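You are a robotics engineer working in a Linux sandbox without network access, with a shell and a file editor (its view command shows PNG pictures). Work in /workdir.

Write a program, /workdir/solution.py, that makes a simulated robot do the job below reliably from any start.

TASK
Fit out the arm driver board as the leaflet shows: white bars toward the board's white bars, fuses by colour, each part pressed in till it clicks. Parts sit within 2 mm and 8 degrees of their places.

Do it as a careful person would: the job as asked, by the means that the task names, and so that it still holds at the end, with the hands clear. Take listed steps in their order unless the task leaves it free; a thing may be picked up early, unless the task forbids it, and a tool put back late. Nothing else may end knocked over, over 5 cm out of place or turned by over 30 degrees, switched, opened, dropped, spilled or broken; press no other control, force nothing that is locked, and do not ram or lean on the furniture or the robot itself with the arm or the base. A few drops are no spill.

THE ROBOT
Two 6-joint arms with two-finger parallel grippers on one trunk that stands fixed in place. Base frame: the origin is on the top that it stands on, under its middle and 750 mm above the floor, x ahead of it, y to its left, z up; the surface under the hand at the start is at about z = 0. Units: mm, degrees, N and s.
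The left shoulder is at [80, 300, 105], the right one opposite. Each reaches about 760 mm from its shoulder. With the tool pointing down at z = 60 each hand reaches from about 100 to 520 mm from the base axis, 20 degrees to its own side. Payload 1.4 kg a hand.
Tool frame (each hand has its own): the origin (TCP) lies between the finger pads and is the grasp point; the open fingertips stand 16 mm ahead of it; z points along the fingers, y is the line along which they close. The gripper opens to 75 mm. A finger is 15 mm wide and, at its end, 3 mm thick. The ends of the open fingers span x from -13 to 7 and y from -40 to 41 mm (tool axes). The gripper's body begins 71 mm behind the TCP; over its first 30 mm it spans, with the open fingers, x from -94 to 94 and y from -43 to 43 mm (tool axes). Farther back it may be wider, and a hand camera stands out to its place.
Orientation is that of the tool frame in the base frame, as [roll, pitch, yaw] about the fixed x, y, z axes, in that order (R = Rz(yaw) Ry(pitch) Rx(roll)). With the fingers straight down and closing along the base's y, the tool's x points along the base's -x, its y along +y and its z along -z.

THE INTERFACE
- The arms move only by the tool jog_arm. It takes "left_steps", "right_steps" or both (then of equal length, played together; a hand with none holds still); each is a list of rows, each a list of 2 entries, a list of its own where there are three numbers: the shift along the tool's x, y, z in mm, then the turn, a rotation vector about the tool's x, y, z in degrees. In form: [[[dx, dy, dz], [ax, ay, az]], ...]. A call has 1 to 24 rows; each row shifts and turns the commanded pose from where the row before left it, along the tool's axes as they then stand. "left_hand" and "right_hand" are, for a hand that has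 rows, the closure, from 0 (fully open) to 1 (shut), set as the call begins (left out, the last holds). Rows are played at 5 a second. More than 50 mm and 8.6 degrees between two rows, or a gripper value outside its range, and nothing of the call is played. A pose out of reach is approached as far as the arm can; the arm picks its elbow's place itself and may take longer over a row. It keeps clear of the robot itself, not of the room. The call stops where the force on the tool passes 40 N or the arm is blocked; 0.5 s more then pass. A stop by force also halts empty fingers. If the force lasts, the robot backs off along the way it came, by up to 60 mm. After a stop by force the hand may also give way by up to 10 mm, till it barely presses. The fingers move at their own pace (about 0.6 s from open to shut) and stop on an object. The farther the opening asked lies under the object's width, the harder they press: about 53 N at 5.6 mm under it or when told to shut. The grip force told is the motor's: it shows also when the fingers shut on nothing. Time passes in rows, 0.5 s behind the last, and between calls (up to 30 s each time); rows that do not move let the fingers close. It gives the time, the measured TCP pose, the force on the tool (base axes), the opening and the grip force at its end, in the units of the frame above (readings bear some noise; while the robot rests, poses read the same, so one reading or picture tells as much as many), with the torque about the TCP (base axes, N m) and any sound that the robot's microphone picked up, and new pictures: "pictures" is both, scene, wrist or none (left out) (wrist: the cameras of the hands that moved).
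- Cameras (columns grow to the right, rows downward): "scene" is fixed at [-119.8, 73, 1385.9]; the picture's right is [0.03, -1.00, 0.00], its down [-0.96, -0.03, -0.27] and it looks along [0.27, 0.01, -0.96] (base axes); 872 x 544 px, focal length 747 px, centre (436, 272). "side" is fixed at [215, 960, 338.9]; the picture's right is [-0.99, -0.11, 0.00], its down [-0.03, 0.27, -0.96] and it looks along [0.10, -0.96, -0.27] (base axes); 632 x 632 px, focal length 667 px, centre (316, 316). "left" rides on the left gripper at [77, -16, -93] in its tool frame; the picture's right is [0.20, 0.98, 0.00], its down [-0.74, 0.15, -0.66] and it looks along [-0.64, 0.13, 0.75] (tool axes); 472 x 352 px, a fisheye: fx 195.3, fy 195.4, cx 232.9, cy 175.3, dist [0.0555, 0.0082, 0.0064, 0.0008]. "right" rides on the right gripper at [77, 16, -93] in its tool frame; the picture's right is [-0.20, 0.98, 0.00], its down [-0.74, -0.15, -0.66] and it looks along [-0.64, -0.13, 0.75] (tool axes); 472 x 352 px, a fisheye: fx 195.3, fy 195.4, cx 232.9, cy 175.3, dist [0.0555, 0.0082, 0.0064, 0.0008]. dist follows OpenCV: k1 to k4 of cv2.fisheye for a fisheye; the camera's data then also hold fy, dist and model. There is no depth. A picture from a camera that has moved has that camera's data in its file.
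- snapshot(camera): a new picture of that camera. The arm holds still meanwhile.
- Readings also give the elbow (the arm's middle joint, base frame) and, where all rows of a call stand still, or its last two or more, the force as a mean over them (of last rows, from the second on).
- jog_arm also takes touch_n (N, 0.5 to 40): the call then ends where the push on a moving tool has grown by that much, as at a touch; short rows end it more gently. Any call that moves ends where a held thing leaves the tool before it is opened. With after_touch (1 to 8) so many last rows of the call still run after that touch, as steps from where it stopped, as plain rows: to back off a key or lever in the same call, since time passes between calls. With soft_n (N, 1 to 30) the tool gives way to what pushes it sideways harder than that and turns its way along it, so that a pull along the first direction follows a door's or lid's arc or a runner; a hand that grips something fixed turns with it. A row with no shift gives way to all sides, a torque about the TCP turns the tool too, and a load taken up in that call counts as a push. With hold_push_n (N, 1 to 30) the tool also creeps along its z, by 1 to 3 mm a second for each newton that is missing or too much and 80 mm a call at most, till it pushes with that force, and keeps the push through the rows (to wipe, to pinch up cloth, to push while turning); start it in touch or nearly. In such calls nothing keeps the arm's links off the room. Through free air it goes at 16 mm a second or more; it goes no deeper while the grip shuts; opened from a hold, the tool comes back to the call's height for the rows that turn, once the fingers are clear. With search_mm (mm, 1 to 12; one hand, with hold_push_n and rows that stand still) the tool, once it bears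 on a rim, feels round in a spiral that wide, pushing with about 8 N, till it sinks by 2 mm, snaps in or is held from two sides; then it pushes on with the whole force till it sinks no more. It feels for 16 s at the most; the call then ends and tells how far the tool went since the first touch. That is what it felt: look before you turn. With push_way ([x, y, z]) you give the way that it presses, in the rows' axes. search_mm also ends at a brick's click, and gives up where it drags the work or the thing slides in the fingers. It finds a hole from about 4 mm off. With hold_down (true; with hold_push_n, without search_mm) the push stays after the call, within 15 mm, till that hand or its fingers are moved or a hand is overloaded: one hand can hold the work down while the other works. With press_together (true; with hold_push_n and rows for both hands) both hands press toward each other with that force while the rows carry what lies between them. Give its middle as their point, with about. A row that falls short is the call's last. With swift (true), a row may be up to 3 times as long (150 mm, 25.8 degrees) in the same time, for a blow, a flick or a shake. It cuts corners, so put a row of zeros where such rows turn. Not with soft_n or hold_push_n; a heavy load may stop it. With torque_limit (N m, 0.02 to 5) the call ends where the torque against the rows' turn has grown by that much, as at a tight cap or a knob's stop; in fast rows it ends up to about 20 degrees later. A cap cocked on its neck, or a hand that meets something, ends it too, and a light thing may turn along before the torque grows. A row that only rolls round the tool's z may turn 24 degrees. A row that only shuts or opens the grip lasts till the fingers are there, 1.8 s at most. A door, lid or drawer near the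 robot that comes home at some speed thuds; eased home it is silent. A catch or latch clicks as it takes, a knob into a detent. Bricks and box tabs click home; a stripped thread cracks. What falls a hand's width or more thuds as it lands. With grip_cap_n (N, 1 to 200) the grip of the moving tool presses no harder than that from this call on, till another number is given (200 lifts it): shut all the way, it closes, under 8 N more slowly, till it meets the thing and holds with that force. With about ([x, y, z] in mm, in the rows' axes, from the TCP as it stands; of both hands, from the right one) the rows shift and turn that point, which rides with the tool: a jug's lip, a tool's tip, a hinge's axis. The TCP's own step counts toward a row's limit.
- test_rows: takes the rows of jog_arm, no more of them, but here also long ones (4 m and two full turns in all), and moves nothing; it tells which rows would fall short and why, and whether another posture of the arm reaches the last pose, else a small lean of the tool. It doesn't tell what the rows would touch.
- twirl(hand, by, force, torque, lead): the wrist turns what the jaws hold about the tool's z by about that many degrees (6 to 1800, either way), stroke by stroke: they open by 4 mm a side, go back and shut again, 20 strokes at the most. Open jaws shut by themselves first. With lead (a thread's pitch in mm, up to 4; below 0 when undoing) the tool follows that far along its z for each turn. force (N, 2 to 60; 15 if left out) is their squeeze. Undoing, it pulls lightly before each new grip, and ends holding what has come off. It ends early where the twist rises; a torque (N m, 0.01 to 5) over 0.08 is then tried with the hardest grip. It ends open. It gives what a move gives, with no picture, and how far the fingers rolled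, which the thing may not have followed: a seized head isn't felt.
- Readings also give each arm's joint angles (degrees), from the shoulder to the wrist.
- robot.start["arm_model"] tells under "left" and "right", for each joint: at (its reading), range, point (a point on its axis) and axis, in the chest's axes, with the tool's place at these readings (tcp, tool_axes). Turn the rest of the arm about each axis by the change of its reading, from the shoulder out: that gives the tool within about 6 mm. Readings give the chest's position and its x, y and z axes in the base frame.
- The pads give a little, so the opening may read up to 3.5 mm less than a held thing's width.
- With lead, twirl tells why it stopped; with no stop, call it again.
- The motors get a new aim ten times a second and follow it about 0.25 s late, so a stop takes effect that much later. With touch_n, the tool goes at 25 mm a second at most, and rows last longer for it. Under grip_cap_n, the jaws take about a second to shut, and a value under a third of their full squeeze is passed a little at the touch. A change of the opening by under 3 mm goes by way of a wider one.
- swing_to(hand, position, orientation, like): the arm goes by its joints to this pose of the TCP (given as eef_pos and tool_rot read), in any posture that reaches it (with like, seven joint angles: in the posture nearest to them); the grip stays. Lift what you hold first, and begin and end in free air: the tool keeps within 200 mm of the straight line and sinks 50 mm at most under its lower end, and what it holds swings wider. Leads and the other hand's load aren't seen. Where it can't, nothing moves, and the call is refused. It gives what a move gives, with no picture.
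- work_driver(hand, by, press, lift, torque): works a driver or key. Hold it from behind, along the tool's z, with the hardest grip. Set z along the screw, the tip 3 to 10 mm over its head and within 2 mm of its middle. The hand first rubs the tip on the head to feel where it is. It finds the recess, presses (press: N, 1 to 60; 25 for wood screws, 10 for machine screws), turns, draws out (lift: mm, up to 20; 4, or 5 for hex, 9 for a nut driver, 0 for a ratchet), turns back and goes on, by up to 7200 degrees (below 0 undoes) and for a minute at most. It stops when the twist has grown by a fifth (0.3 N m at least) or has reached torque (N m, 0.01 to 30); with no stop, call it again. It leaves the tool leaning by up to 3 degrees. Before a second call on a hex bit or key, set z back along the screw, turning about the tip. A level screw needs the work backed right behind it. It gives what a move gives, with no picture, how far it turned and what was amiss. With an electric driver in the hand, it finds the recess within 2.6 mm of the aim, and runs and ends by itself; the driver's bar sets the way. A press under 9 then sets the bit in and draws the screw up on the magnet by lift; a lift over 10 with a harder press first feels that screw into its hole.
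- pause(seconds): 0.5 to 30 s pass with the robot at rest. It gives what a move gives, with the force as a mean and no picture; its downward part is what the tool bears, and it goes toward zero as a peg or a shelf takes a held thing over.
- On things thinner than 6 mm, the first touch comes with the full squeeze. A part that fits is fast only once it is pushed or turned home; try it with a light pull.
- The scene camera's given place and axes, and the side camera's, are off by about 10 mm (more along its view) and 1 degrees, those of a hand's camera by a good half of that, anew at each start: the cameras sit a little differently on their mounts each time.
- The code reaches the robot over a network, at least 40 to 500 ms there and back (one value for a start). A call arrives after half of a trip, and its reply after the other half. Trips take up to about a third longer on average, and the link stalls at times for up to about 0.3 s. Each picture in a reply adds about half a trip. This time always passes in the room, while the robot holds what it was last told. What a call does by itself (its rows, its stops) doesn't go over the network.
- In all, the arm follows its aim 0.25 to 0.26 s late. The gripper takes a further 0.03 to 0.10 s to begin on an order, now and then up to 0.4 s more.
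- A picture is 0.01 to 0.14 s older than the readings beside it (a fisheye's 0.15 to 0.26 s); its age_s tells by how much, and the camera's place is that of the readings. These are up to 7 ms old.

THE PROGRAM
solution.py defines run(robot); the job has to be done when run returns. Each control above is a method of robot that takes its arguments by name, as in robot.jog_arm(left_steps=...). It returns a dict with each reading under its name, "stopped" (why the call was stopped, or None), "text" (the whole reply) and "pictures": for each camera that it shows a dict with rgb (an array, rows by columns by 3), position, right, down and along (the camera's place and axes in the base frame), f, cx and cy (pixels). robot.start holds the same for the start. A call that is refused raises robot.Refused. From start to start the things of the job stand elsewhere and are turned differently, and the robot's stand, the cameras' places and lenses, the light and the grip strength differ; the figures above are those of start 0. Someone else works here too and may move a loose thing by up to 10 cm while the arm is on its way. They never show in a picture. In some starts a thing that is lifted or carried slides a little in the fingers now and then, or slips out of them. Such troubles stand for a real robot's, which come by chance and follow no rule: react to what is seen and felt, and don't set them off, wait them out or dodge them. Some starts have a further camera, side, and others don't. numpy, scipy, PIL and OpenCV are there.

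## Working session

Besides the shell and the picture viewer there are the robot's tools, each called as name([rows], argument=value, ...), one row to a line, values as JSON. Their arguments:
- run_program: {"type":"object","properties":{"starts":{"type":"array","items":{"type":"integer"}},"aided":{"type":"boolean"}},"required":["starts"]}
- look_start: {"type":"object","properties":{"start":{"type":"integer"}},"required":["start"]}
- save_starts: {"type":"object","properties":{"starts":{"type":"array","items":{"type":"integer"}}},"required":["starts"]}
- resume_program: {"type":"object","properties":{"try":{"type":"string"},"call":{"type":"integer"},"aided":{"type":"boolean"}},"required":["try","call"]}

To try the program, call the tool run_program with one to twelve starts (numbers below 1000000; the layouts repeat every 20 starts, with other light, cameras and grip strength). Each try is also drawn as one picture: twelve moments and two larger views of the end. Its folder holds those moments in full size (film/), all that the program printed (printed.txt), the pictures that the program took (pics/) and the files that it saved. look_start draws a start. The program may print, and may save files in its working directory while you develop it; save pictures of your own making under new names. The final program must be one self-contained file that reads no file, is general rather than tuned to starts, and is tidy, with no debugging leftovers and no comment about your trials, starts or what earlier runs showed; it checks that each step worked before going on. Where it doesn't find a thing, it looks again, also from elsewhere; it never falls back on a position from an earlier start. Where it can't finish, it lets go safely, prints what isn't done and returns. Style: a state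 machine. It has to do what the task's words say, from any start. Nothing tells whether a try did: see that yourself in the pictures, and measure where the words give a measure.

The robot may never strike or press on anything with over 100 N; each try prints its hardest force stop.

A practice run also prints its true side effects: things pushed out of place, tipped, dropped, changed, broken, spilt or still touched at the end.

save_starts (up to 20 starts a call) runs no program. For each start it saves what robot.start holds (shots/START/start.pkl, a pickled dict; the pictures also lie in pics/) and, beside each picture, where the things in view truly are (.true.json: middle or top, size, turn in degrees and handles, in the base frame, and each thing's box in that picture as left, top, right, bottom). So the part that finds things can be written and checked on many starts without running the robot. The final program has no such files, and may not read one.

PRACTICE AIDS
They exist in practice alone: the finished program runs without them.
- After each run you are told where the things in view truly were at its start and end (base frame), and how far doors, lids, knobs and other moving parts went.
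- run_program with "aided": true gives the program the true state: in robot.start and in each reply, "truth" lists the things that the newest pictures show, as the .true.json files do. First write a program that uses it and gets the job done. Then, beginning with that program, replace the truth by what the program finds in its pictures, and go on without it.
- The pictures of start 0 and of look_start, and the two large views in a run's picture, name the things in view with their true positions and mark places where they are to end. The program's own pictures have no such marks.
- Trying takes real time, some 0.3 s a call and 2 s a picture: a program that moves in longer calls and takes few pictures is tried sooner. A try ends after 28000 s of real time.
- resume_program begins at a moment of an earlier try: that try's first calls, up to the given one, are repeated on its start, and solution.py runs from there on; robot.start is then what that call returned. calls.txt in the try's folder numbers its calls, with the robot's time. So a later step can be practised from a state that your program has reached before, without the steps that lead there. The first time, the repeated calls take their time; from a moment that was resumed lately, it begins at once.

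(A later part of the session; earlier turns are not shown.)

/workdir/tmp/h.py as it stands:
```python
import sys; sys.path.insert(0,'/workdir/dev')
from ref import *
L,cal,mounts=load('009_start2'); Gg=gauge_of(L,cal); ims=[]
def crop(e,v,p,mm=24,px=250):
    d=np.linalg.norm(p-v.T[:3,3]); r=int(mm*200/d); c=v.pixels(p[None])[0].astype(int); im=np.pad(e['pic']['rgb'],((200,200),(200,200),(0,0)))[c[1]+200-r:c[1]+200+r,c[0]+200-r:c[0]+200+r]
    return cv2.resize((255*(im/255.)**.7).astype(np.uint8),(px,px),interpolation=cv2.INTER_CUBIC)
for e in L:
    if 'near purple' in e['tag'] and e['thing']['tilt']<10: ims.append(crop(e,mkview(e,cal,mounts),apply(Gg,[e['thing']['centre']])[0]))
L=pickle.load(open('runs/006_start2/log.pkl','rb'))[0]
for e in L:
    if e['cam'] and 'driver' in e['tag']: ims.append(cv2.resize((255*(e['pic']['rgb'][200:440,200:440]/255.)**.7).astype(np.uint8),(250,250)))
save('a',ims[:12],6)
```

```bash
cd /workdir && cat src/h_world.py src/i_plan.py
```

```text
# ---------------------------------------------------------------------- world

@dataclass(eq=False)
class Part:
    """A loose part.  Until it has been seen from near, only its place counts, not its turn."""
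    kind: Kind
    T: np.ndarray
    score: float
    exact: bool = False

    @property
    def middle(self):
        return self.kind.middle(self.T)


@dataclass(eq=False)
class Seat:
    """A part's place on the board."""
    kind: Kind
    T: np.ndarray
    taken: bool = False


class World:
    """What is known of the things on the table."""

    POLE = box("", (-70, 70), (-70, 70), (0, 300))[1]
    TRAY_EDGE = Model(TRAY_RIM + [TRAY_CARD])
    CELL = 3.0

    def __init__(self, calibration):
        self.calibration, self.kinds = calibration, leaflet_order()
        self.seats = [Seat(kind, T) for kind in self.kinds for T in kind.seats]
        self.trays = (Landmark("modules tray", modules_tray_solids(), ("pink",), 10),
                      Landmark("fuse tray", fuse_tray_solids(), ("pink",), 11))
        self.leaflet, self.parts = None, []
        self.model_board()

    def model_board(self):
        solids = board_solids()
        for seat in self.seats:
            if seat.taken:
                solids += [(":".join([ink, seat.kind.name, *rest]), corners)
                           for material, corners in moved(seat.T, seat.kind.solids)
                           for ink, *rest in [material.split(":")] if corners[:, 2].max() > 26]
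        self.board = Landmark("board", solids, ("pcb", "socket", "red", "yellow", "purple", "orange"), 19)

    def place(self, landmark):
        return self.calibration.place(landmark.name)

    def refresh(self, views):
        """Gives views their cameras' poses by the newest calibration."""
        for view in views:
            T = self.calibration.camera(view.side, view.q, view.way)
            view.T, view.fingers = T, (view.fingers[0], T @ inv(view.T) @ view.fingers[1])

    def register(self, view):
        """Looks for the board and the trays in a view and learns from them."""
        for landmark in (self.board, *self.trays):
            before = self.place(landmark)
            found = landmark.find(view.hide(*view.fingers, 4 if view.sure else 12), before)
            if found:
                self.calibration.add(view, landmark.name, found)
                self.calibration.solve()
                self.refresh([view])
                if before is not None and landmark in self.trays:
                    self.carry(before, self.place(landmark))

    def carry(self, before, after):
        """The parts in a tray go along with it."""
        for part in self.parts:
            if (abs(apply(inv(before), [part.middle])[0, :2]) < TRAY_BOTTOM[1][-1, :2]).all():
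                part.T = after @ inv(before) @ part.T

    def fixtures(self):
        """The board and the trays, as models with their poses."""
        pairs = [(landmark.model, self.place(landmark)) for landmark in (self.board, *self.trays)]
        pairs += [(self.TRAY_EDGE, self.place(tray)) for tray in self.trays]
        return [(model, T) for model, T in pairs if T is not None]

    def scenery(self, without=None):
        return self.fixtures() + [(part.kind.model, part.T) for part in self.parts if part.exact and part is not without]

    def sides(self):
        """The table is known between these y; beyond the trays lie other things."""
        edges = [apply(self.place(tray), TRAY_BOTTOM[1])[:, 1] for tray in self.trays if self.place(tray) is not None]
        return (np.min(edges) - 15, np.max(edges) + 15) if len(edges) == 2 else (0, 0)

    def terrain(self, without=None):
        low, high = self.sides()
        obstacles = [self.POLE, box("", (720, 800), (-950, 950), (0, 300))[1],
                     box("", (10, 800), (high, 950), (0, 88))[1], box("", (10, 800), (-950, low), (0, 42 if low else 88))[1]]
        leaflet = self.leaflet if self.leaflet is not None else flat_pose(455, 0, -90 * DEG) @ np.diag([4, 1, 1, 1])
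        obstacles += [apply(leaflet, corners) for corners in LEAFLET_SLICES]
        obstacles += [apply(T, corners) for model, T in self.scenery(without) for corners in model.solids]
        obstacles += [disc("", *part.middle[:2], part.kind.radius + 3, 0, 38)[1]
                      for part in self.parts if not part.exact and part is not without]
        floors = [apply(self.place(tray), TRAY_BOTTOM[1]) for tray in self.trays if self.place(tray) is not None]
        return Terrain(floors, obstacles)

    def colour_maps(self, views, cells, terrain):
        """For each kind: how much of its colour the views show over each cell of the table."""
        inks = sorted({ink for kind in self.kinds for ink in kind.colours})
        maps, weights, fixtures = np.zeros((len(self.kinds),) + cells.shape[:2], np.float32), 0.15, self.fixtures()
        for view in views:
            weight = view_weight(view, cells + (0, 0, 12), terrain)
            if weight.any():
                patch = Patch(view, cells[weight > 0][::7], 30)
                marks = np.zeros(view.image.shape[:2] + (len(inks),), np.float32)
                marks[patch.low[1]:, patch.low[0]:][:patch.height, :patch.width] = evidence(
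                    patch.image, inks, patch.backdrops(fixtures))
                for total, kind in zip(maps, self.kinds):
                    image = np.maximum(marks[..., [inks.index(ink) for ink in kind.colours]].max(-1), 0)
                    total += weight * view.sample(cells + (0, 0, 2 + 0.6 * kind.height), image)[0]
                weights = weights + weight
        return (maps / weights).astype(np.float32)

    def spot_parts(self, views, x, y):
        """Finds anew the parts that lie within a rectangle of the table."""
        self.parts = [part for part in self.parts if not (x[0] < part.middle[0] < x[1] and y[0] < part.middle[1] < y[1])]
        terrain, cells = self.terrain(), grid(np.add(x, (-30, 30)), np.add(y, (-30, 30)), self.CELL)
        low, high = self.sides()
        free = (terrain.layers[terrain.cells(cells)][..., 0] < 10) | (cells[..., 1] < low) | (cells[..., 1] > high)
        for side in SIDES:
            free &= (abs(cells - ARM_FOOT[side])[..., :2] > (52, 108)).any(-1)
        self.found = [] #DEV
        for kind, colour in list(zip(self.kinds, self.colour_maps(views, cells, terrain)))[::-1]:
            for part in self.parts:
                free &= np.linalg.norm((cells - part.middle)[..., :2], axis=-1) > part.kind.radius + 3
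            size = 0.35 * kind.radius / self.CELL
            blobs = (smooth(colour * free, size) - 1.5 * smooth(colour * free, 3 * size)) * free
            blobs[(cells[..., 1] < low) | (cells[..., 1] > high)] *= 0.3
            peaks = np.flatnonzero((blobs == cv2.dilate(blobs, np.ones((17, 17)))) & (blobs > 0.02))
            wanted = sum(seat.kind is kind and not seat.taken for seat in self.seats)
            found = [self.check_spot(kind, views, cells.reshape(-1, 3)[peak], blobs.ravel()[peak], terrain)
                     for peak in peaks[np.argsort(-blobs.ravel()[peaks])][:wanted + 2 if wanted else 0]]
            self.found += found #DEV
            found = sorted(found, key=lambda part: -part.score)
            for k, part in enumerate(found):
                if part.score > (4 if k < wanted else 0.4 * found[wanted - 1].score + 15) and not self.near(part.middle, 20):
                    self.parts.append(part)

    def check_spot(self, kind, views, spot, strength, terrain):
        """A part at a spot that has its colour, scored by how well its model suits the best views."""
        spot = np.r_[spot[:2], terrain.floor[terrain.cells(spot)]]
        weights = np.array([view_weight(view, spot + [[(0, 0, 12)]], terrain).item() for view in views])
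        best = [views[i] for i in np.argsort(-weights)[:3] if weights[i] > 0.25 * weights.max()]
        if not best:
            return Part(kind, shift(*spot), 0)
        match = kind.identify(best, spot, 12, self.scenery())
        part = Part(kind, match.T, strength * max(match.agreement, 0) * match.explained)
        part.dev = strength, match.agreement, match.explained #DEV
        return part

    def measure(self, part, views, terrain):
        """Finds a part's pose from near views, and tells whether that worked."""
        kind = part.kind
        views = [view for view in views if view.share_seen(apply(part.T, kind.corners)) > 0.7]
        if not views:
            return False
        spot = np.r_[part.middle[:2], terrain.floor[terrain.cells(part.middle)]]
        found = kind.identify(views, spot, 16, self.scenery(part))
        colour = kind.looks.colour_share(views, found.T, self.fixtures())
        print("   measure %s %s ag %.2f ex %.0f col %.2f tilt %.0f" % (kind.name, kind.middle(found.T), found.agreement, found.explained, colour, np.arccos(found.T[2, 2]) / DEG)) #DEV
        if found.agreement < 0.25 or found.explained < 180 or colour < 0.1:
            return False
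        corners = apply(found.T, kind.corners)
        rise = terrain.height(corners).min()
        sight = np.mean([kind.middle(found.T) - view.T[:3, 3] for view in views], 0)
        part.T, part.exact = shift(*sight * (-rise / sight[2] if rise < 4 else 0)) @ found.T, True
        return True

    def near(self, point, reach):
        return [part for part in self.parts if np.linalg.norm((part.middle - point)[:2]) < reach]


def view_weight(view, points, terrain):
    """How sharply and how steeply a view shows a grid of points; zero where they are hidden."""
    rays = view.T[:3, 3] - points
    distance = np.linalg.norm(rays, axis=-1)
    shown = view.sample(points)[1] & terrain.in_sight(points, view.T[:3, 3])
    return shown * (view.focal[0] * rays[..., 2] / distance ** 2) ** 2


# ------------------------------------------------------------------- planning

BACK, UP = shift(z=-45), shift(z=34)


def lean_of(T):
    """How far a tool is from pointing straight down."""
    return np.arccos(np.clip(-T[..., 2, 2], -1, 1))


@dataclass
class Hold:
    """An arm's grasp on a part at some place, and an opening of the fingers that has room there."""
    arm: Arm
    grasp: Grasp
    gap: float
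    cost: float


@dataclass
class Plan:
    """A part is picked and brought to a goal: its seat, by way of a handover if there is a station, or a free place."""
    cost: float
    pick: Hold
    put: Hold
    goal: np.ndarray
    seat: Seat = None
    station: np.ndarray = None


def hand_solids(side, gap):
    y = -16 if side == "left" else 16
    return finger_solids(gap) + [box("finger", (-94, 14), (-48, 48), (-135, -62)),
                                 box("finger", (60, 110), (y - 21, y + 21), (-135, -78))]


def distance_to(solids, points):
    """From points to convex solids; never more than the true distance."""
    return np.min([(points @ planes[:, :3].T + planes[:, 3]).max(1) for planes in solids], 0)


class Planner:
    """Chooses grasps, and the way by which a part gets to its seat."""

    HANDOVER, SET_DOWN = 3.0, 2.5

    def __init__(self, mover, world):
        self.mover, self.world, self.random, self.hands = mover, world, mover.random, {}

    def holds(self, arm, grasps, T, inserting=False):
        """Those of the grasps with which an arm can take or leave a part at T."""
        terrain, holds = self.mover.terrain, []
        for grasp in grasps:
            tool = T @ grasp.T
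            if lean_of(tool) > ((33 if inserting else 48) + 8 * grasp.slack) * DEG:
                continue
            (q, *_), margins = arm.joints(np.array([tool, tool @ BACK, UP @ tool]))
            margin = (margins + grasp.slack * np.array([0.02, 0.07, 0.07])).min()
            if margin < 0.05 or terrain.arm_room(arm.side, q) < 5 - 5 * grasp.slack:
                continue
            way = shift(z=1.5) @ np.array([tool, tool @ shift(z=-8), tool @ shift(z=-20), shift(z=12) @ tool])
            options = []
            for play, cost in ((7, 0), (4.5, 0.4)) if inserting else ((12, 0), (8, 0.2), (5, 0.8)):
                points = np.vstack([self.mover.points(arm, grasp.width + play), finger_points(grasp.width)])
                beside, above = (room.min() for room in terrain.room(way, points))
                if min(beside + 0.2, above + 0.4) > -1.2 * grasp.slack:
                    options.append((cost + 0.4 * max(3 - beside, 0), grasp.width + play))
            if options:
                cost, gap = min(options)
                cost += grasp.cost + (1 + 2 * inserting) * 2 * lean_of(tool) ** 2 + 5 * max(0.25 - margin, 0)
                holds.append(Hold(arm, grasp, gap, cost))
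        return sorted(holds, key=lambda hold: hold.cost)

    def picks(self, grasps, T):
        return sorted((hold for arm in self.mover.arms for hold in self.holds(arm, grasps, T)), key=lambda hold: hold.cost)

    def seatings(self, seats, grasps):
        """Every way to stand at one of the seats with a part in hand: (seat, the part's pose, hold)."""
        board, options = self.world.place(self.world.board), []
        for seat, arm in itertools.product(seats, self.mover.arms):
            for T in [seat.T] if seat.kind.keyed else [seat.T, seat.T @ flat_pose(0, 0, np.pi)]:
                options += [(seat, T, hold) for hold in self.holds(arm, grasps, board @ T, True)]
        return options

    def hand(self, side, gap):
        if (side, gap) not in self.hands:
            self.hands[side, gap] = [hull_planes(corners) for _, corners in hand_solids(side, gap)]
        return self.hands[side, gap]

    def hands_apart(self, giver, taker):
        """The room between two hands at one part, as one comes and the other goes."""
        rooms = []
        for a, b in ((giver, taker), (taker, giver)):
            points = np.vstack([self.mover.points(b.arm, b.grasp.width + 9), finger_points(b.grasp.width)])
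            points = apply(inv(a.grasp.T) @ b.grasp.T, np.vstack([points, points - (0, 0, 12)]))
            need = 0.04 * np.linalg.norm(points - (0, 0, TIP), axis=1)
            rooms += [(distance_to(self.hand(a.arm.side, a.grasp.width + play), points) - need).min() for play in (0, 9)]
        return min(rooms)

    def station(self, giver, taker):
        """A pose in free air at which the taker's shoulder alone brings its fingers straight onto the part, or None."""
        count, mover, draw = 3000, self.mover, self.random.uniform
        spots = draw((170, -230, 90), (440, 230, 270), (count, 3))
        out = spots - ARM_FOOT[taker.arm.side]
        bearing = np.arctan2(out[:, 1], out[:, 0])
        pitch = -np.arctan2(out[:, 2] - 105, np.hypot(out[:, 0], out[:, 1])) + draw(-12, 12, count) * DEG
        tools = tool_pose(spots, bearing, pitch, draw(-10, 10, count) * DEG) @ pose(rot(2, draw(-2, 2, count)))
        stations = tools @ inv(taker.grasp.T)
        for hold in (giver, taker):
            stations = stations[inverse(hold.arm.side, stations @ hold.grasp.T)[1] > 0.08]
        if not len(stations):
            return None
        balls, scores = [], np.inf
        for hold in (giver, taker):
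            q, margins = hold.arm.joints(np.array([stations @ hold.grasp.T @ shift(z=-back) for back in (0, 70)]))
            room = np.min([mover.room(hold.arm, each, hold.grasp.width, False) for each in q], 0)
            scores = np.minimum(scores, np.minimum(margins.min(0), room / 70))
            balls.append(arm_balls(hold.arm.side, q[0]))
        apart = np.minimum(room_between(*balls, first=ARM_BALLS), room_between(*balls, second=ARM_BALLS))
        scores = np.minimum(scores, apart / 70)
        return stations[scores.argmax()] if scores.max() > 0.07 else None

    def to_seat(self, picks, seatings, limit=np.inf):
        """The cheapest plan, under a limit, that leads from one of the picks to one of the seatings."""
        plans = []
        for pick, (seat, goal, put) in itertools.product(picks, seatings):
            if pick.arm is put.arm:
                if pick.grasp is put.grasp:
                    plans.append(Plan(pick.cost + put.cost, pick, put, goal, seat))
            elif pick.grasp.T[:3, 2] @ put.grasp.T[:3, 2] < 0.3 and not put.grasp.slack:
                plans.append(Plan(pick.cost + put.cost + self.HANDOVER, pick, put, goal, seat))
        best, rooms, failures = None, {}, 0
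        for plan in sorted(plans, key=lambda plan: plan.cost):
            if plan.cost >= limit or len(rooms) > 400 or failures > 12:
                break
            if plan.pick.arm is not plan.put.arm:
                pair = id(plan.pick), id(plan.put.grasp)
                if pair in rooms:
                    continue
                rooms[pair] = self.hands_apart(plan.pick, plan.put)
                plan.cost += 0.6 * max(3 - rooms[pair], 0)
                if rooms[pair] < 0.8 - 0.8 * plan.pick.grasp.slack or plan.cost >= limit:
                    continue
                plan.station = self.station(plan.pick, plan.put)
                if plan.station is None:
                    failures += 1
                    continue
            best, limit = plan, plan.cost
        return best

    def free_places(self, kind, T, count=1500):
        """Random poses on free ground for a part that lies or is held at T, levelled if it nearly lies as usual."""
        terrain, R = self.mover.terrain, T[:3, :3]
        for up in kind.ups:
            if R[2] @ up > np.cos(45 * DEG):
                R = turns([up], 1)[0]
        spots = self.random.uniform((140, -380, 0), (470, 380, 0), (count, 3))
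        spots[:, 2] = terrain.floor[terrain.cells(spots)]
        room = terrain.distance(spots) - kind.radius
        spots = spots[room > 10]
        return kind.looks.lying(rot(2, self.random.uniform(-np.pi, np.pi, len(spots))) @ R, spots)

    def by_set_down(self, kind, T, picks, seatings, limit):
        """The cheapest plan that first moves a part to a place from which it can go to a seat."""
        places, best, tried = self.free_places(kind, T), None, 0
        for place in places[np.argsort(abs(places[:, 1, 3]) + abs(places[:, 0, 3] - 260) + self.random.uniform(0, 250, len(places)))]:
            moves = [(pick.cost + put.cost + self.SET_DOWN, pick, put) for pick in picks[:12]
                     for put in self.holds(pick.arm, [pick.grasp], place)]
            if moves:
                cost, pick, put = min(moves, key=lambda move: move[0])
                onward = self.to_seat(self.picks(kind.grasps, place), seatings, limit - cost)
                if onward:
                    best = Plan(cost + onward.cost, pick, put, place)
                    limit = best.cost
                tried += 1
                if tried >= (14 if best else 40):
                    break
        return best

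    def plan(self, kind, T, picks, seats):
        """The cheapest plan for a part at T that begins with one of the picks, or None."""
        seatings = self.seatings(seats, kind.grasps + [pick.grasp for pick in picks if pick.grasp.slack])
        direct = self.to_seat(picks, seatings)
        limit = direct.cost if direct else np.inf
        least = self.SET_DOWN + 1 + self.HANDOVER * (T[2, 2] < 0.7)
        if picks and seatings and limit > least + picks[0].cost + min(hold.cost for *_, hold in seatings):
            return self.by_set_down(kind, T, picks, seatings, limit) or direct
        return direct
```

```bash
cd /workdir && cat src/j_job.py dev/h.py build.sh use.sh dev/ed.py; cat dev/x3.py; cat tmp/p.py
```

```text
# -------------------------------------------------------------------- the job

class Job:
    """The state machine.  Each state is a method that returns the next state, or None at the end."""

    def __init__(self, robot):
        self.calibration = Calibration({side: given_mount(robot.start, side) for side in SIDES})
        self.world, self.mover = World(self.calibration), Mover(robot, self.calibration)
        self.planner, self.arms = Planner(self.mover, self.world), self.mover.arms
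        self.part = self.plan = self.holder = self.held = None
        self.seats, self.parked, self.banned = [], set(), []

    def run(self, state=None):
        state = state or self.start
        while state:
            state = state()

    # ---- helpers

    def note(self, text):
        print(text)

    def survey_terrain(self):
        self.mover.terrain = self.world.terrain(self.part)

    def park(self, arm):
        if arm.side not in self.parked:
            out = 1 if arm.side == "left" else -1
            self.mover.travel(arm, arm.joints(tool_pose((250, 480 * out, 170), 45 * out * DEG, -20 * DEG))[0])
            self.parked.add(arm.side)

    def use(self, arm):
        """Gets the other arm out of the way."""
        self.park(self.mover.other(arm))
        self.parked.discard(arm.side)

    def cover(self, arm, points, count):
        """Takes pictures that together show the points well."""
        self.use(arm)
        seen, views = np.zeros(len(points)), []
        for _ in range(count):
            q, cameras = self.mover.vantages(arm, points, (200, 380), 5000)
            gain = (np.exp(-2 * seen) * (1 - np.exp(-2 * self.mover.sharpness(arm, cameras, points) ** 2))).sum(1)
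            views.append(self.mover.look_from_best(arm, q, gain / gain.max(), 10))
            seen += self.mover.sharpness(arm, views[-1].T, points) ** 2
            self.world.register(views[-1])
        return views

    def study_board(self, arm, views, count):
        """Looks at the board from postures unlike those so far, for the calibration."""
        self.use(arm)
        for _ in range(count):
            points = apply(self.world.place(self.world.board), grid((-80, 81), (-60, 61), 40, 15).reshape(-1, 3))
            q, cameras = self.mover.vantages(arm, points.mean(0)[None], (150, 330))
            novelty = np.linalg.norm(q[:, None] - [view.q for view in views if view.side == arm.side], axis=2).min(1)
            sharpness = np.minimum(self.mover.sharpness(arm, cameras, points), 0.9).mean(1)
            views.append(self.mover.look_from_best(arm, q, sharpness + 0.4 * np.minimum(novelty, 1.2)))
            self.world.register(views[-1])

    def look_closely(self, arm, point, radius, earlier=()):
        """Takes a steep, near picture of what lies around a point, from another side than the earlier ones."""
        self.use(arm)
        q, cameras = self.mover.vantages(arm, point[None], (90, 230), 6000)
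        eyes = cameras[:, :3, 3]
        distance = np.linalg.norm(eyes - point, axis=1)
        ways = (eyes - point) / distance[:, None]
        ring = point + radius * sphere(12) * (1, 1, 0.4)
        shown = (self.mover.sharpness(arm, cameras, ring) > 0).mean(1) + self.mover.terrain.in_sight(point, eyes)
        scores = 2 * shown + np.minimum(130 / distance, 1) + 2 * np.minimum(ways[:, 2], 0.75 if earlier else 0.92)
        for view in earlier:
            way = (view.T[:3, 3] - point) / np.linalg.norm(view.T[:3, 3] - point)
            scores += np.minimum(np.linalg.norm(ways - way, axis=1), 0.7)
        view = self.mover.look_from_best(arm, q, scores, 12)
        self.world.register(view)
        return view

    def carry(self, arm, held):
        """Notes which arm has the part, and the part's pose in its tool's frame."""
        for each in self.arms:
            each.load = apply(held, self.part.kind.corners) if each is arm else np.zeros((0, 3))
        self.holder, self.held = arm, held

    # ---- states

    def start(self):
        self.survey_terrain()
        for arm in self.arms:
            arm.resync()
        return self.survey

    def survey(self):
        """Finds the board, the trays, the leaflet and the parts, and calibrates the arms by them."""
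        world, views = self.world, []
        for arm, out in zip(self.arms, (1, -1)):
            points = grid((90, 600), (-40, 640), 35, 10).reshape(-1, 3) * (1, out, 1)
            views += self.cover(arm, points[np.linalg.norm(points - ARM_FOOT[arm.side], axis=1) > 70], 7)
            if not arm.measured:
                arm.find_fingers(views[-7:])
                arm.note_lens()
        if any(world.place(landmark) is None for landmark in (world.board, *world.trays)):
            return self.survey
        world.refresh(views)
        leaflet = find_leaflet([view.hide(*view.fingers, 8) for view in views])
        world.leaflet = world.leaflet if leaflet is None else leaflet
        self.survey_terrain()
        for arm in self.arms[::-1]:
            self.study_board(arm, views, 3)
        world.refresh(views)
        world.spot_parts([view.hide(*view.fingers, 8) for view in views], (70, 620), np.add(world.sides(), (-80, 80)))
        return self.choose

    def choose(self):
        """Takes the next part in the leaflet's order."""
        free = [seat for seat in self.world.seats if not seat.taken]
        if not free:
            return None
        self.seats = [seat for seat in free if seat.kind is free[0].kind]
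        parts = [part for part in self.world.parts if part.kind is free[0].kind]
        self.part, self.banned = max(parts, key=lambda part: part.score), []
        return self.locate

    def locate(self):
        """Measures the part and its neighbours from near."""
        world, part = self.world, self.part
        self.mover.terrain = world.terrain()
        arm = min(self.arms, key=lambda arm: np.linalg.norm(part.middle - ARM_FOOT[arm.side]) + 100 * (arm.side in self.parked))
        views = []
        for _ in range(2):
            views.append(self.look_closely(arm, part.middle, part.kind.radius + 8, views))
        world.refresh(views)
        views = [view.hide(*view.fingers, 4) for view in views]
        if not world.measure(part, views, self.mover.terrain):
            return None
        for neighbour in world.near(part.middle, 110):
            if neighbour is not part:
                world.measure(neighbour, views, self.mover.terrain)
        return self.decide

    def decide(self):
        self.survey_terrain()
        self.plan = self.planner.plan(self.part, self.seats[:1], self.banned)
        return self.pick if self.plan else None

    def pick(self):
        part, hold = self.part, self.plan.pick
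        arm, kind = hold.arm, part.kind
        self.use(arm)
        self.mover.terrain = self.world.terrain()
        view = self.mover.travel(arm, arm.joints(part.T @ hold.grasp.T @ BACK)[0], gap=hold.gap, still=3, pictures="wrist")
        found = fit([view], kind.model, part.T, world_spread(part.T, (2.5, 2.5, 0.4), (1, 1, 2.5)), ((2, 3), (1, 6)),
                    self.world.scenery(part) + [view.fingers], stiffness=2)
        self.dev("hover", found, part.T) #DEV
        part.T = found.T
        target = part.T @ hold.grasp.T
        arm.slide(target @ shift(z=-16))
        self.dev("pre", arm.T, target @ shift(z=-16)) #DEV
        arm.slide(target, step=5)
        self.dev("at", arm.T, target) #DEV
        arm.stay(4, gap=0)
        view = arm.stay(1, pictures="wrist")
        self.carry(arm, inv(arm.T) @ part.T)
        self.see_held(view, (1.2, 1, 0.5), (1.5, 2.5, 1.5))
        self.world.parts.remove(part)
        self.survey_terrain()
        view = arm.slide(UP @ arm.T, still=2, pictures="wrist")
        self.see_held(view, (0.5, 0.3, 0.5), (1, 2, 1))
        return self.insert if self.plan.seat and self.plan.station is None else None

    def see_held(self, view, mm, degrees):
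        """Measures the part's pose in the hand; it may have changed by so much along and about the tool's axes."""
        tool = view.fingers[1]
        found = fit([view], self.part.kind.model, tool @ self.held, world_spread(self.held, mm, degrees), ((2, 3), (1, 6)),
                    [view.fingers], stiffness=2)
        self.dev("held", found, tool @ self.held) #DEV
        self.carry(self.holder, inv(tool) @ found.T)

    def see_board(self, view):
        """The board's pose, as a view past the fingers and the part shows it."""
        board, T = self.world.board, self.world.place(self.world.board)
        view = view.hide(*view.fingers, 4).hide(self.part.kind.model, view.fingers[1] @ self.held, 4)
        found = fit([view], board.model, T, spread((4, 4, 1.5), (0.5, 0.5, 1.5)), ((3, 4), (2, 3), (1, 5)), stiffness=3)
        self.dev("board", found, T) #DEV
        return found.T

    def insert(self):
        return None


def world_spread(T, mm, degrees):
    """The covariance, in a pose's own axes, of errors along and about the axes that the pose is given in."""
    turn = np.kron(np.eye(2), T[:3, :3])
    return turn.T @ np.diag(spread(mm, degrees) ** 2) @ turn


def run(robot):
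    Job(robot).run()
"""dev harness: logging, state pickles, resume"""
from sol import *
import sol,pickle,time,glob,io,os,traceback
np.set_printoptions(precision=2,suppress=True,linewidth=170)
D6=lambda T:log6(T)/spread(1,1)
KNOWN=('stopped','text','time_s','eef_pos','tool_rot','force','torque','gap','angles','elbow','position','axes','pictures','truth','taken','arm_model')
class Rob:
    def __init__(s,robot,n=0): s.robot=robot; s.start=robot.start; s.Refused=robot.Refused; s.n=n; s.truth=robot.start.get('truth') or []; s.last=robot.start; s.trace=[]
    def __getattr__(s,name):
        def call(**k):
            r=getattr(s.robot,name)(**k); s.n+=1; s.last=r; s.truth=r.get('truth') or s.truth
            s.trace.append((s.n,name,k,{a:b for a,b in r.items() if a not in('pictures','truth')}))
            for key in r:
                if not key.endswith(KNOWN) and 'allow' not in key: print('   !',s.n,key,':',str(r[key])[:200])
            if r.get('stopped'): print('   !',s.n,'stopped',r['stopped'])
            return r
        return call
class P(pickle.Pickler):
    def persistent_id(s,o):
        if isinstance(o,Rob): return ('robot',)
        if isinstance(o,Kind): return ('kind',o.name)
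        if isinstance(o,Grasp): return ('grasp',*GI[id(o)])
        if isinstance(o,Terrain): return ('none',)
        if isinstance(o,np.ndarray) and o.ndim==3 and o.shape[2]==3 and o.shape[0]>300 and o.dtype==np.float32: return ('none',)
class U(pickle.Unpickler):
    def persistent_load(s,p): return s.rob if p[0]=='robot' else None if p[0]=='none' else KINDS[p[1]] if p[0]=='kind' else KINDS[p[1]].grasps[p[2]]
KL=leaflet_order(); KINDS={k.name:k for k in KL}; GI={id(g):(k.name,i) for k in KL for i,g in enumerate(k.grasps)}; sol.leaflet_order=lambda:KL
def load_state(f,rob=None):
    u=U(open(f,'rb')); u.rob=rob; return u.load()
VIEWS=[]
_view=Arm.view
def view(s):
    v=_view(s); r=s.robot
    if isinstance(r,Rob): VIEWS.append(dict(n=r.n,side=s.side,q=s.q,way=s.way,gap=s.gap,T=v.T,tool=v.fingers[1],truth=r.truth,pic={k:x for k,x in s.reply['pictures'][s.side].items() if k!='rgb'})); v.n=r.n
    return v
Arm.view=view
class Dev(Job):
    def dev(s,tag,a,b=None):
        if isinstance(a,Fit):
            m=a.matches[0]; print('   %d %s d%s ag %.2f ex %.0f'%(s.rob.n,tag,D6(inv(b)@a.T),a.agreement,a.explained))
            I=m.patch.image; im=np.hstack([np.clip(I,0,1)**.8,np.clip(I-m.rest,0,1)**.8])*255; cv2.imwrite('m%03d_%s.png'%(s.rob.n,tag),im[...,::-1].astype(np.uint8))
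        elif b is not None: print('   %d %s dp%s dr%s'%(s.rob.n,tag,a[:3,3]-b[:3,3],D6(inv(b)@a)[3:]))
        else: print('   %d %s'%(s.rob.n,tag),a)
    def enter(s,state):
        print('[%d %.0fs cpu %.0f] %s %s'%(s.rob.n,s.rob.last['time_s'],time.process_time(),state.__name__,s.part.kind.name if s.part else ''),flush=True)
        if state.__name__ in s.SAVE:
            s.state=state.__name__; P(open('state_%03d_%s.pkl'%(s.rob.n,s.state),'wb')).dump((s.rob.n,s.rob.last['time_s'],s.__dict__))
    SAVE=('choose','decide','insert','hand_over','set_down','press','review')
    def run(s,state=None):
        state=state or s.start
        while state: s.enter(state); state=state()
def main(robot,cls=Dev,resume=None):
    rob=Rob(robot)
    try:
        if resume and robot.start['time_s']>0:
            job=cls.__new__(cls); n,t,d=load_state(glob.glob('/workdir/runs/%s/state_%03d_%s.pkl'%resume)[0],rob); job.__dict__=d; rob.n=n; print('resumed',n,t,robot.start['time_s']); job.survey_terrain(); job.run(getattr(job,job.state))
        else: job=cls(rob); job.rob=rob; job.run()
    except Exception: traceback.print_exc(file=__import__('sys').stdout)
    finally: pickle.dump((VIEWS,rob.trace),open('log.pkl','wb'))
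def run(robot): main(robot)
#!/bin/bash
cd /workdir; cat src/*.py > dev/sol.py
#!/bin/bash
printf "import sys\nsys.path.insert(0,'/workdir/dev')\nfrom $1 import run\n" > /workdir/solution.py
def sub(f,a,b,cnt=1):
    f='/workdir/'+f; s=open(f).read(); assert a in s,(f,a); open(f,'w').write(s.replace(a,b) if cnt==0 else s.replace(a,b,cnt))
def between(f,a,b,new):
    f='/workdir/'+f; s=open(f).read(); i=s.index(a); j=s.index(b,i) if b else len(s); open(f,'w').write(s[:i]+new+s[j:])
from x2 import *
class Y(X):
    def insert(s):
        arm=s.holder; s.B=s.world.place(s.world.board); s.plan.goal=s.plan.goal@shift(z=2); T=lambda x,y,h:s.B@s.plan.goal@shift(x,y,h)@inv(s.held)
        s.look(s.mover.travel(arm,arm.joints(T(0,0,35))[0],still=2,pictures='wrist'))
        way=(arm.T[:3,:3].T@-s.B[:3,2]).tolist()
        for k,(x,y) in enumerate(((0,0),(0,0),(0,0),(0,0),(1,0),(-1,0),(0,1),(0,-1),(1.7,0),(-1.7,0),(0,2),(0,-1.7))):
            print('TARGET',x,y); so=sys.stdout; sys.stdout=io.StringIO(); n=s.rob.n
            q=arm.joints(T(x,y,5))[0]; s.look(arm.follow(arm.arc(arm.q,q-SHOULDER*.9*DEG,12),still=2,pictures='wrist'))
            arm.trim(T(x,y,5),s.held[:3,3],.4); sys.stdout=so; s.look(arm.stay(1,pictures='wrist')); m=arm.miss(T(x,y,5),s.held[:3,3]); print('    hops',s.rob.n-n-2,'miss',(m*(0,400,0,240,170,57))[[1,3,4,5]])
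            if k not in (1,3): arm.lower(m[1]+.2*DEG); s.log('low')
            arm.stay(12,hold_push_n=16,push_way=way); s.log('push')
            arm.resync(); arm.slide(shift(z=22)@arm.T,free=False)
import sys
def run(robot): main(robot,Y,('011_start2',39,'insert'))
import sys; sys.path.insert(0,'/workdir/dev')
from h import *
import json
def desc(p):
    if p is None: return 'NONE'
    h=lambda x:'%s w%.0f g%.0f c%.1f'%(x.arm.side[0],x.grasp.width,x.gap-x.grasp.width,x.cost)
    return '%.1f %s | %s | %s'%(p.cost,'hand%s'%p.station[:3,3].round() if p.station is not None else 'seat' if p.seat else 'down%s'%p.goal[:2,3].round(),h(p.pick),h(p.put))
def truth(s):
    T={}
    for f in glob.glob(f'/workdir/shots/{s}/pics/*.true.json'):
        d=json.load(open(f)); d=d if isinstance(d,list) else d.get('things',d)
        for t in d: T[(t['name'],tuple(t.get('centre',())))]=t
    return [t for t in T.values() if 'yaw' in t]
def scene(s):
    class FR: start=pickle.load(open(f'/workdir/shots/{s}/start.pkl','rb'))
    cal=Calibration({k:given_mount(FR.start,k) for k in SIDES}); W=World(cal); P={}; mv=Mover(FR,cal); W.leaflet=None; tt=truth(s)
    for t in tt:
        T=flat_pose(*t['centre'][:2],t['yaw']*DEG)
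        if 'board' in t['name'] and 'leaf' not in t['name']: P['board']=T; W.leaflet=flat_pose(520,T[1,3],-90*DEG)
        elif 'tray' in t['name']: P['modules tray' if 'modules' in t['name'] else 'fuse tray']=T
    for n,d in (('modules tray',275),('fuse tray',-275)): P.setdefault(n,flat_pose(360,P['board'][1,3]+d,-90*DEG))
    cal.place=P.get; ter=W.terrain()
    for t in tt:
        k=[k for k in W.kinds if k.name in t['name'].replace('terminal ','') and 'tray' not in t['name'] and 'board' not in t['name']]
        if not k: continue
        k=k[0]; R=rot(2,t['yaw']*DEG)@rot(0,t['tilt']*DEG) if not(k.name=='driver' and 60<t['tilt']<150) else rot(2,t['yaw']*DEG)@rot(1,t['tilt']*DEG)
        T=pose(R,t['centre']-R@k.centre); T=shift(z=-ter.height(apply(T,k.corners)).min())@T; W.parts.append(Part(k,T,1,True))
    return W,mv
if __name__=='__main__':
  for s in map(int,sys.argv[1:]):
    W,mv=scene(s); pl=Planner(mv,W); out=[]; t00=time.time()
    for seat in W.seats:
        p=[p for p in W.parts if p.kind is seat.kind][0]; mv.terrain=W.terrain(p)
        t0=time.time(); picks=pl.picks(p.kind.grasps,p.T); P=pl.plan(p.kind,p.T,picks,[seat])
        out.append('N' if P is None else ('H' if P.station is not None else 'S' if P.seat else 'D')+'%.0f'%P.cost)
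        if P is None or P.cost>7.5: print('  ',s,seat.kind.name[:6],p.middle[:2].round(),'%.0f'%(np.arccos(p.T[2,2])/DEG),len(picks),desc(P),'%.1fs'%(time.time()-t0),flush=True)
        W.parts.remove(p); seat.taken=True; W.model_board()
    print(s,' '.join(out),'%.0fs'%(time.time()-t00),flush=True)
```

```bash
cd /workdir; cat dev/x2.py; ls runs; cat runs/011_start2/printed.txt | head -60
```

```text
from h import *
class X(Dev):
    def rel(s,B=None):
        arm=s.holder; E=inv(s.B@s.plan.goal)@arm.T@s.held; return D6(E)
    def log(s,tag):
        arm=s.holder; r=arm.reply; C=arm.tool(arm.command)
        print('  %d %s rel%s F%s'%(s.rob.n,tag,s.rel(),np.array(r[arm.side+'_force'])))
    def look(s,view):
        d=s.dev; s.dev=lambda *a:0; s.see_held(view,(.3,.2,.3),(.5,1,.5)); s.B=s.see_board(view); s.log('look'); s.dev=d
    def insert(s):
        arm=s.holder; s.B=s.world.place(s.world.board); at=lambda h:s.B@s.plan.goal@shift(z=h)@inv(s.held)
        print(arm.side,'held',D6(inv(s.plan.put.grasp.T)),D6(s.held))
        s.look(s.mover.travel(arm,arm.joints(at(45))[0],still=2,pictures='wrist'))
        s.look(arm.slide(at(22),step=8,still=2,pictures='wrist'))
        way=(arm.T[:3,:3].T@-s.B[:3,2]).tolist(); T=lambda x,y,h:s.B@s.plan.goal@shift(x,y,h)@inv(s.held)
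        for x,y in ((3.,0),(0,3.),(2,-2)):
            arm.slide(T(x,y,22),step=8); s.look(arm.slide(T(x,y,10),step=4,still=2,pictures='wrist'))
            arm.stay(12,hold_push_n=14,push_way=way); s.log('push'); s.look(arm.stay(1,pictures='wrist'))
            if 'heard' in arm.reply: break
            if y<0: break
            arm.command=arm.q; arm.resync()
        arm.stay(3,hold_push_n=18,push_way=way,search_mm=4); s.log('search')
        s.look(arm.stay(1,pictures='wrist')); print([t for t in s.rob.truth if 'driver' in str(t)][:3])
        arm.stay(3,gap=24); s.log('open'); arm.resync(); arm.slide(UP@arm.T); arm.stay(1,pictures='both')
def run(robot): main(robot,X,('011_start2',39,'insert'))
002_start2
003_start16
004_start0
005_start2
006_start2
007_start17
007_start2
007_start5
008_start2
009_start2
010_start10
010_start13
010_start17
010_start19
010_start3
010_start5
011_start2
012_start2
013_start2
014_start2
015_start2
016_start2
017_start2
018_start2
[0 0s cpu 1] start 
[2 2s cpu 1] survey 
[27 112s cpu 38] choose 
   relay [ 195.49 -355.05   18.8 ] 199
   relay [479.5   -9.37  15.81] 102
   plug [ 331.21 -395.26   14.3 ] 142
   plug [ 445.92 -202.23   14.48] 142
   yellow fuse [ 188.2  -251.17    2.72] 126
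   blue fuse [ 221.39 -426.99   11.64] 112
   red fuse [ 238.67 -342.3     5.97] 127
   driver [256.16 194.54  19.  ] 121
   driver [305.46 302.01  17.68] 94
   driver [179.92 -68.59  13.59] 72
   driver [335.2   60.6   14.39] 17
   processor [469.96 147.38  15.42] 195
   display [414.19 352.63  15.23] 68
[27 112s cpu 38] locate driver
   measure driver [179.63 -69.28  13.52] ag 0.73 ex 614 col 0.33 tilt 2
[32 154s cpu 39] decide driver
[32 154s cpu 39] pick driver
   34 hover d[-0.07 -0.6  -0.23  0.5   0.11 -0.01] ag 0.87 ex 894
   35 pre dp[ 1.38  0.34 -0.71] dr[ 0.11 -0.1   0.1 ]
   36 at dp[1.31 2.12 1.67] dr[-0.42  0.03 -0.11]
   38 held d[-2.37  0.5   0.97  3.46  0.47  0.24] ag 0.86 ex 904
   39 held d[-0.05  0.59 -0.47  0.92  0.6   0.23] ag 0.82 ex 807
[39 173s cpu 40] insert driver
```

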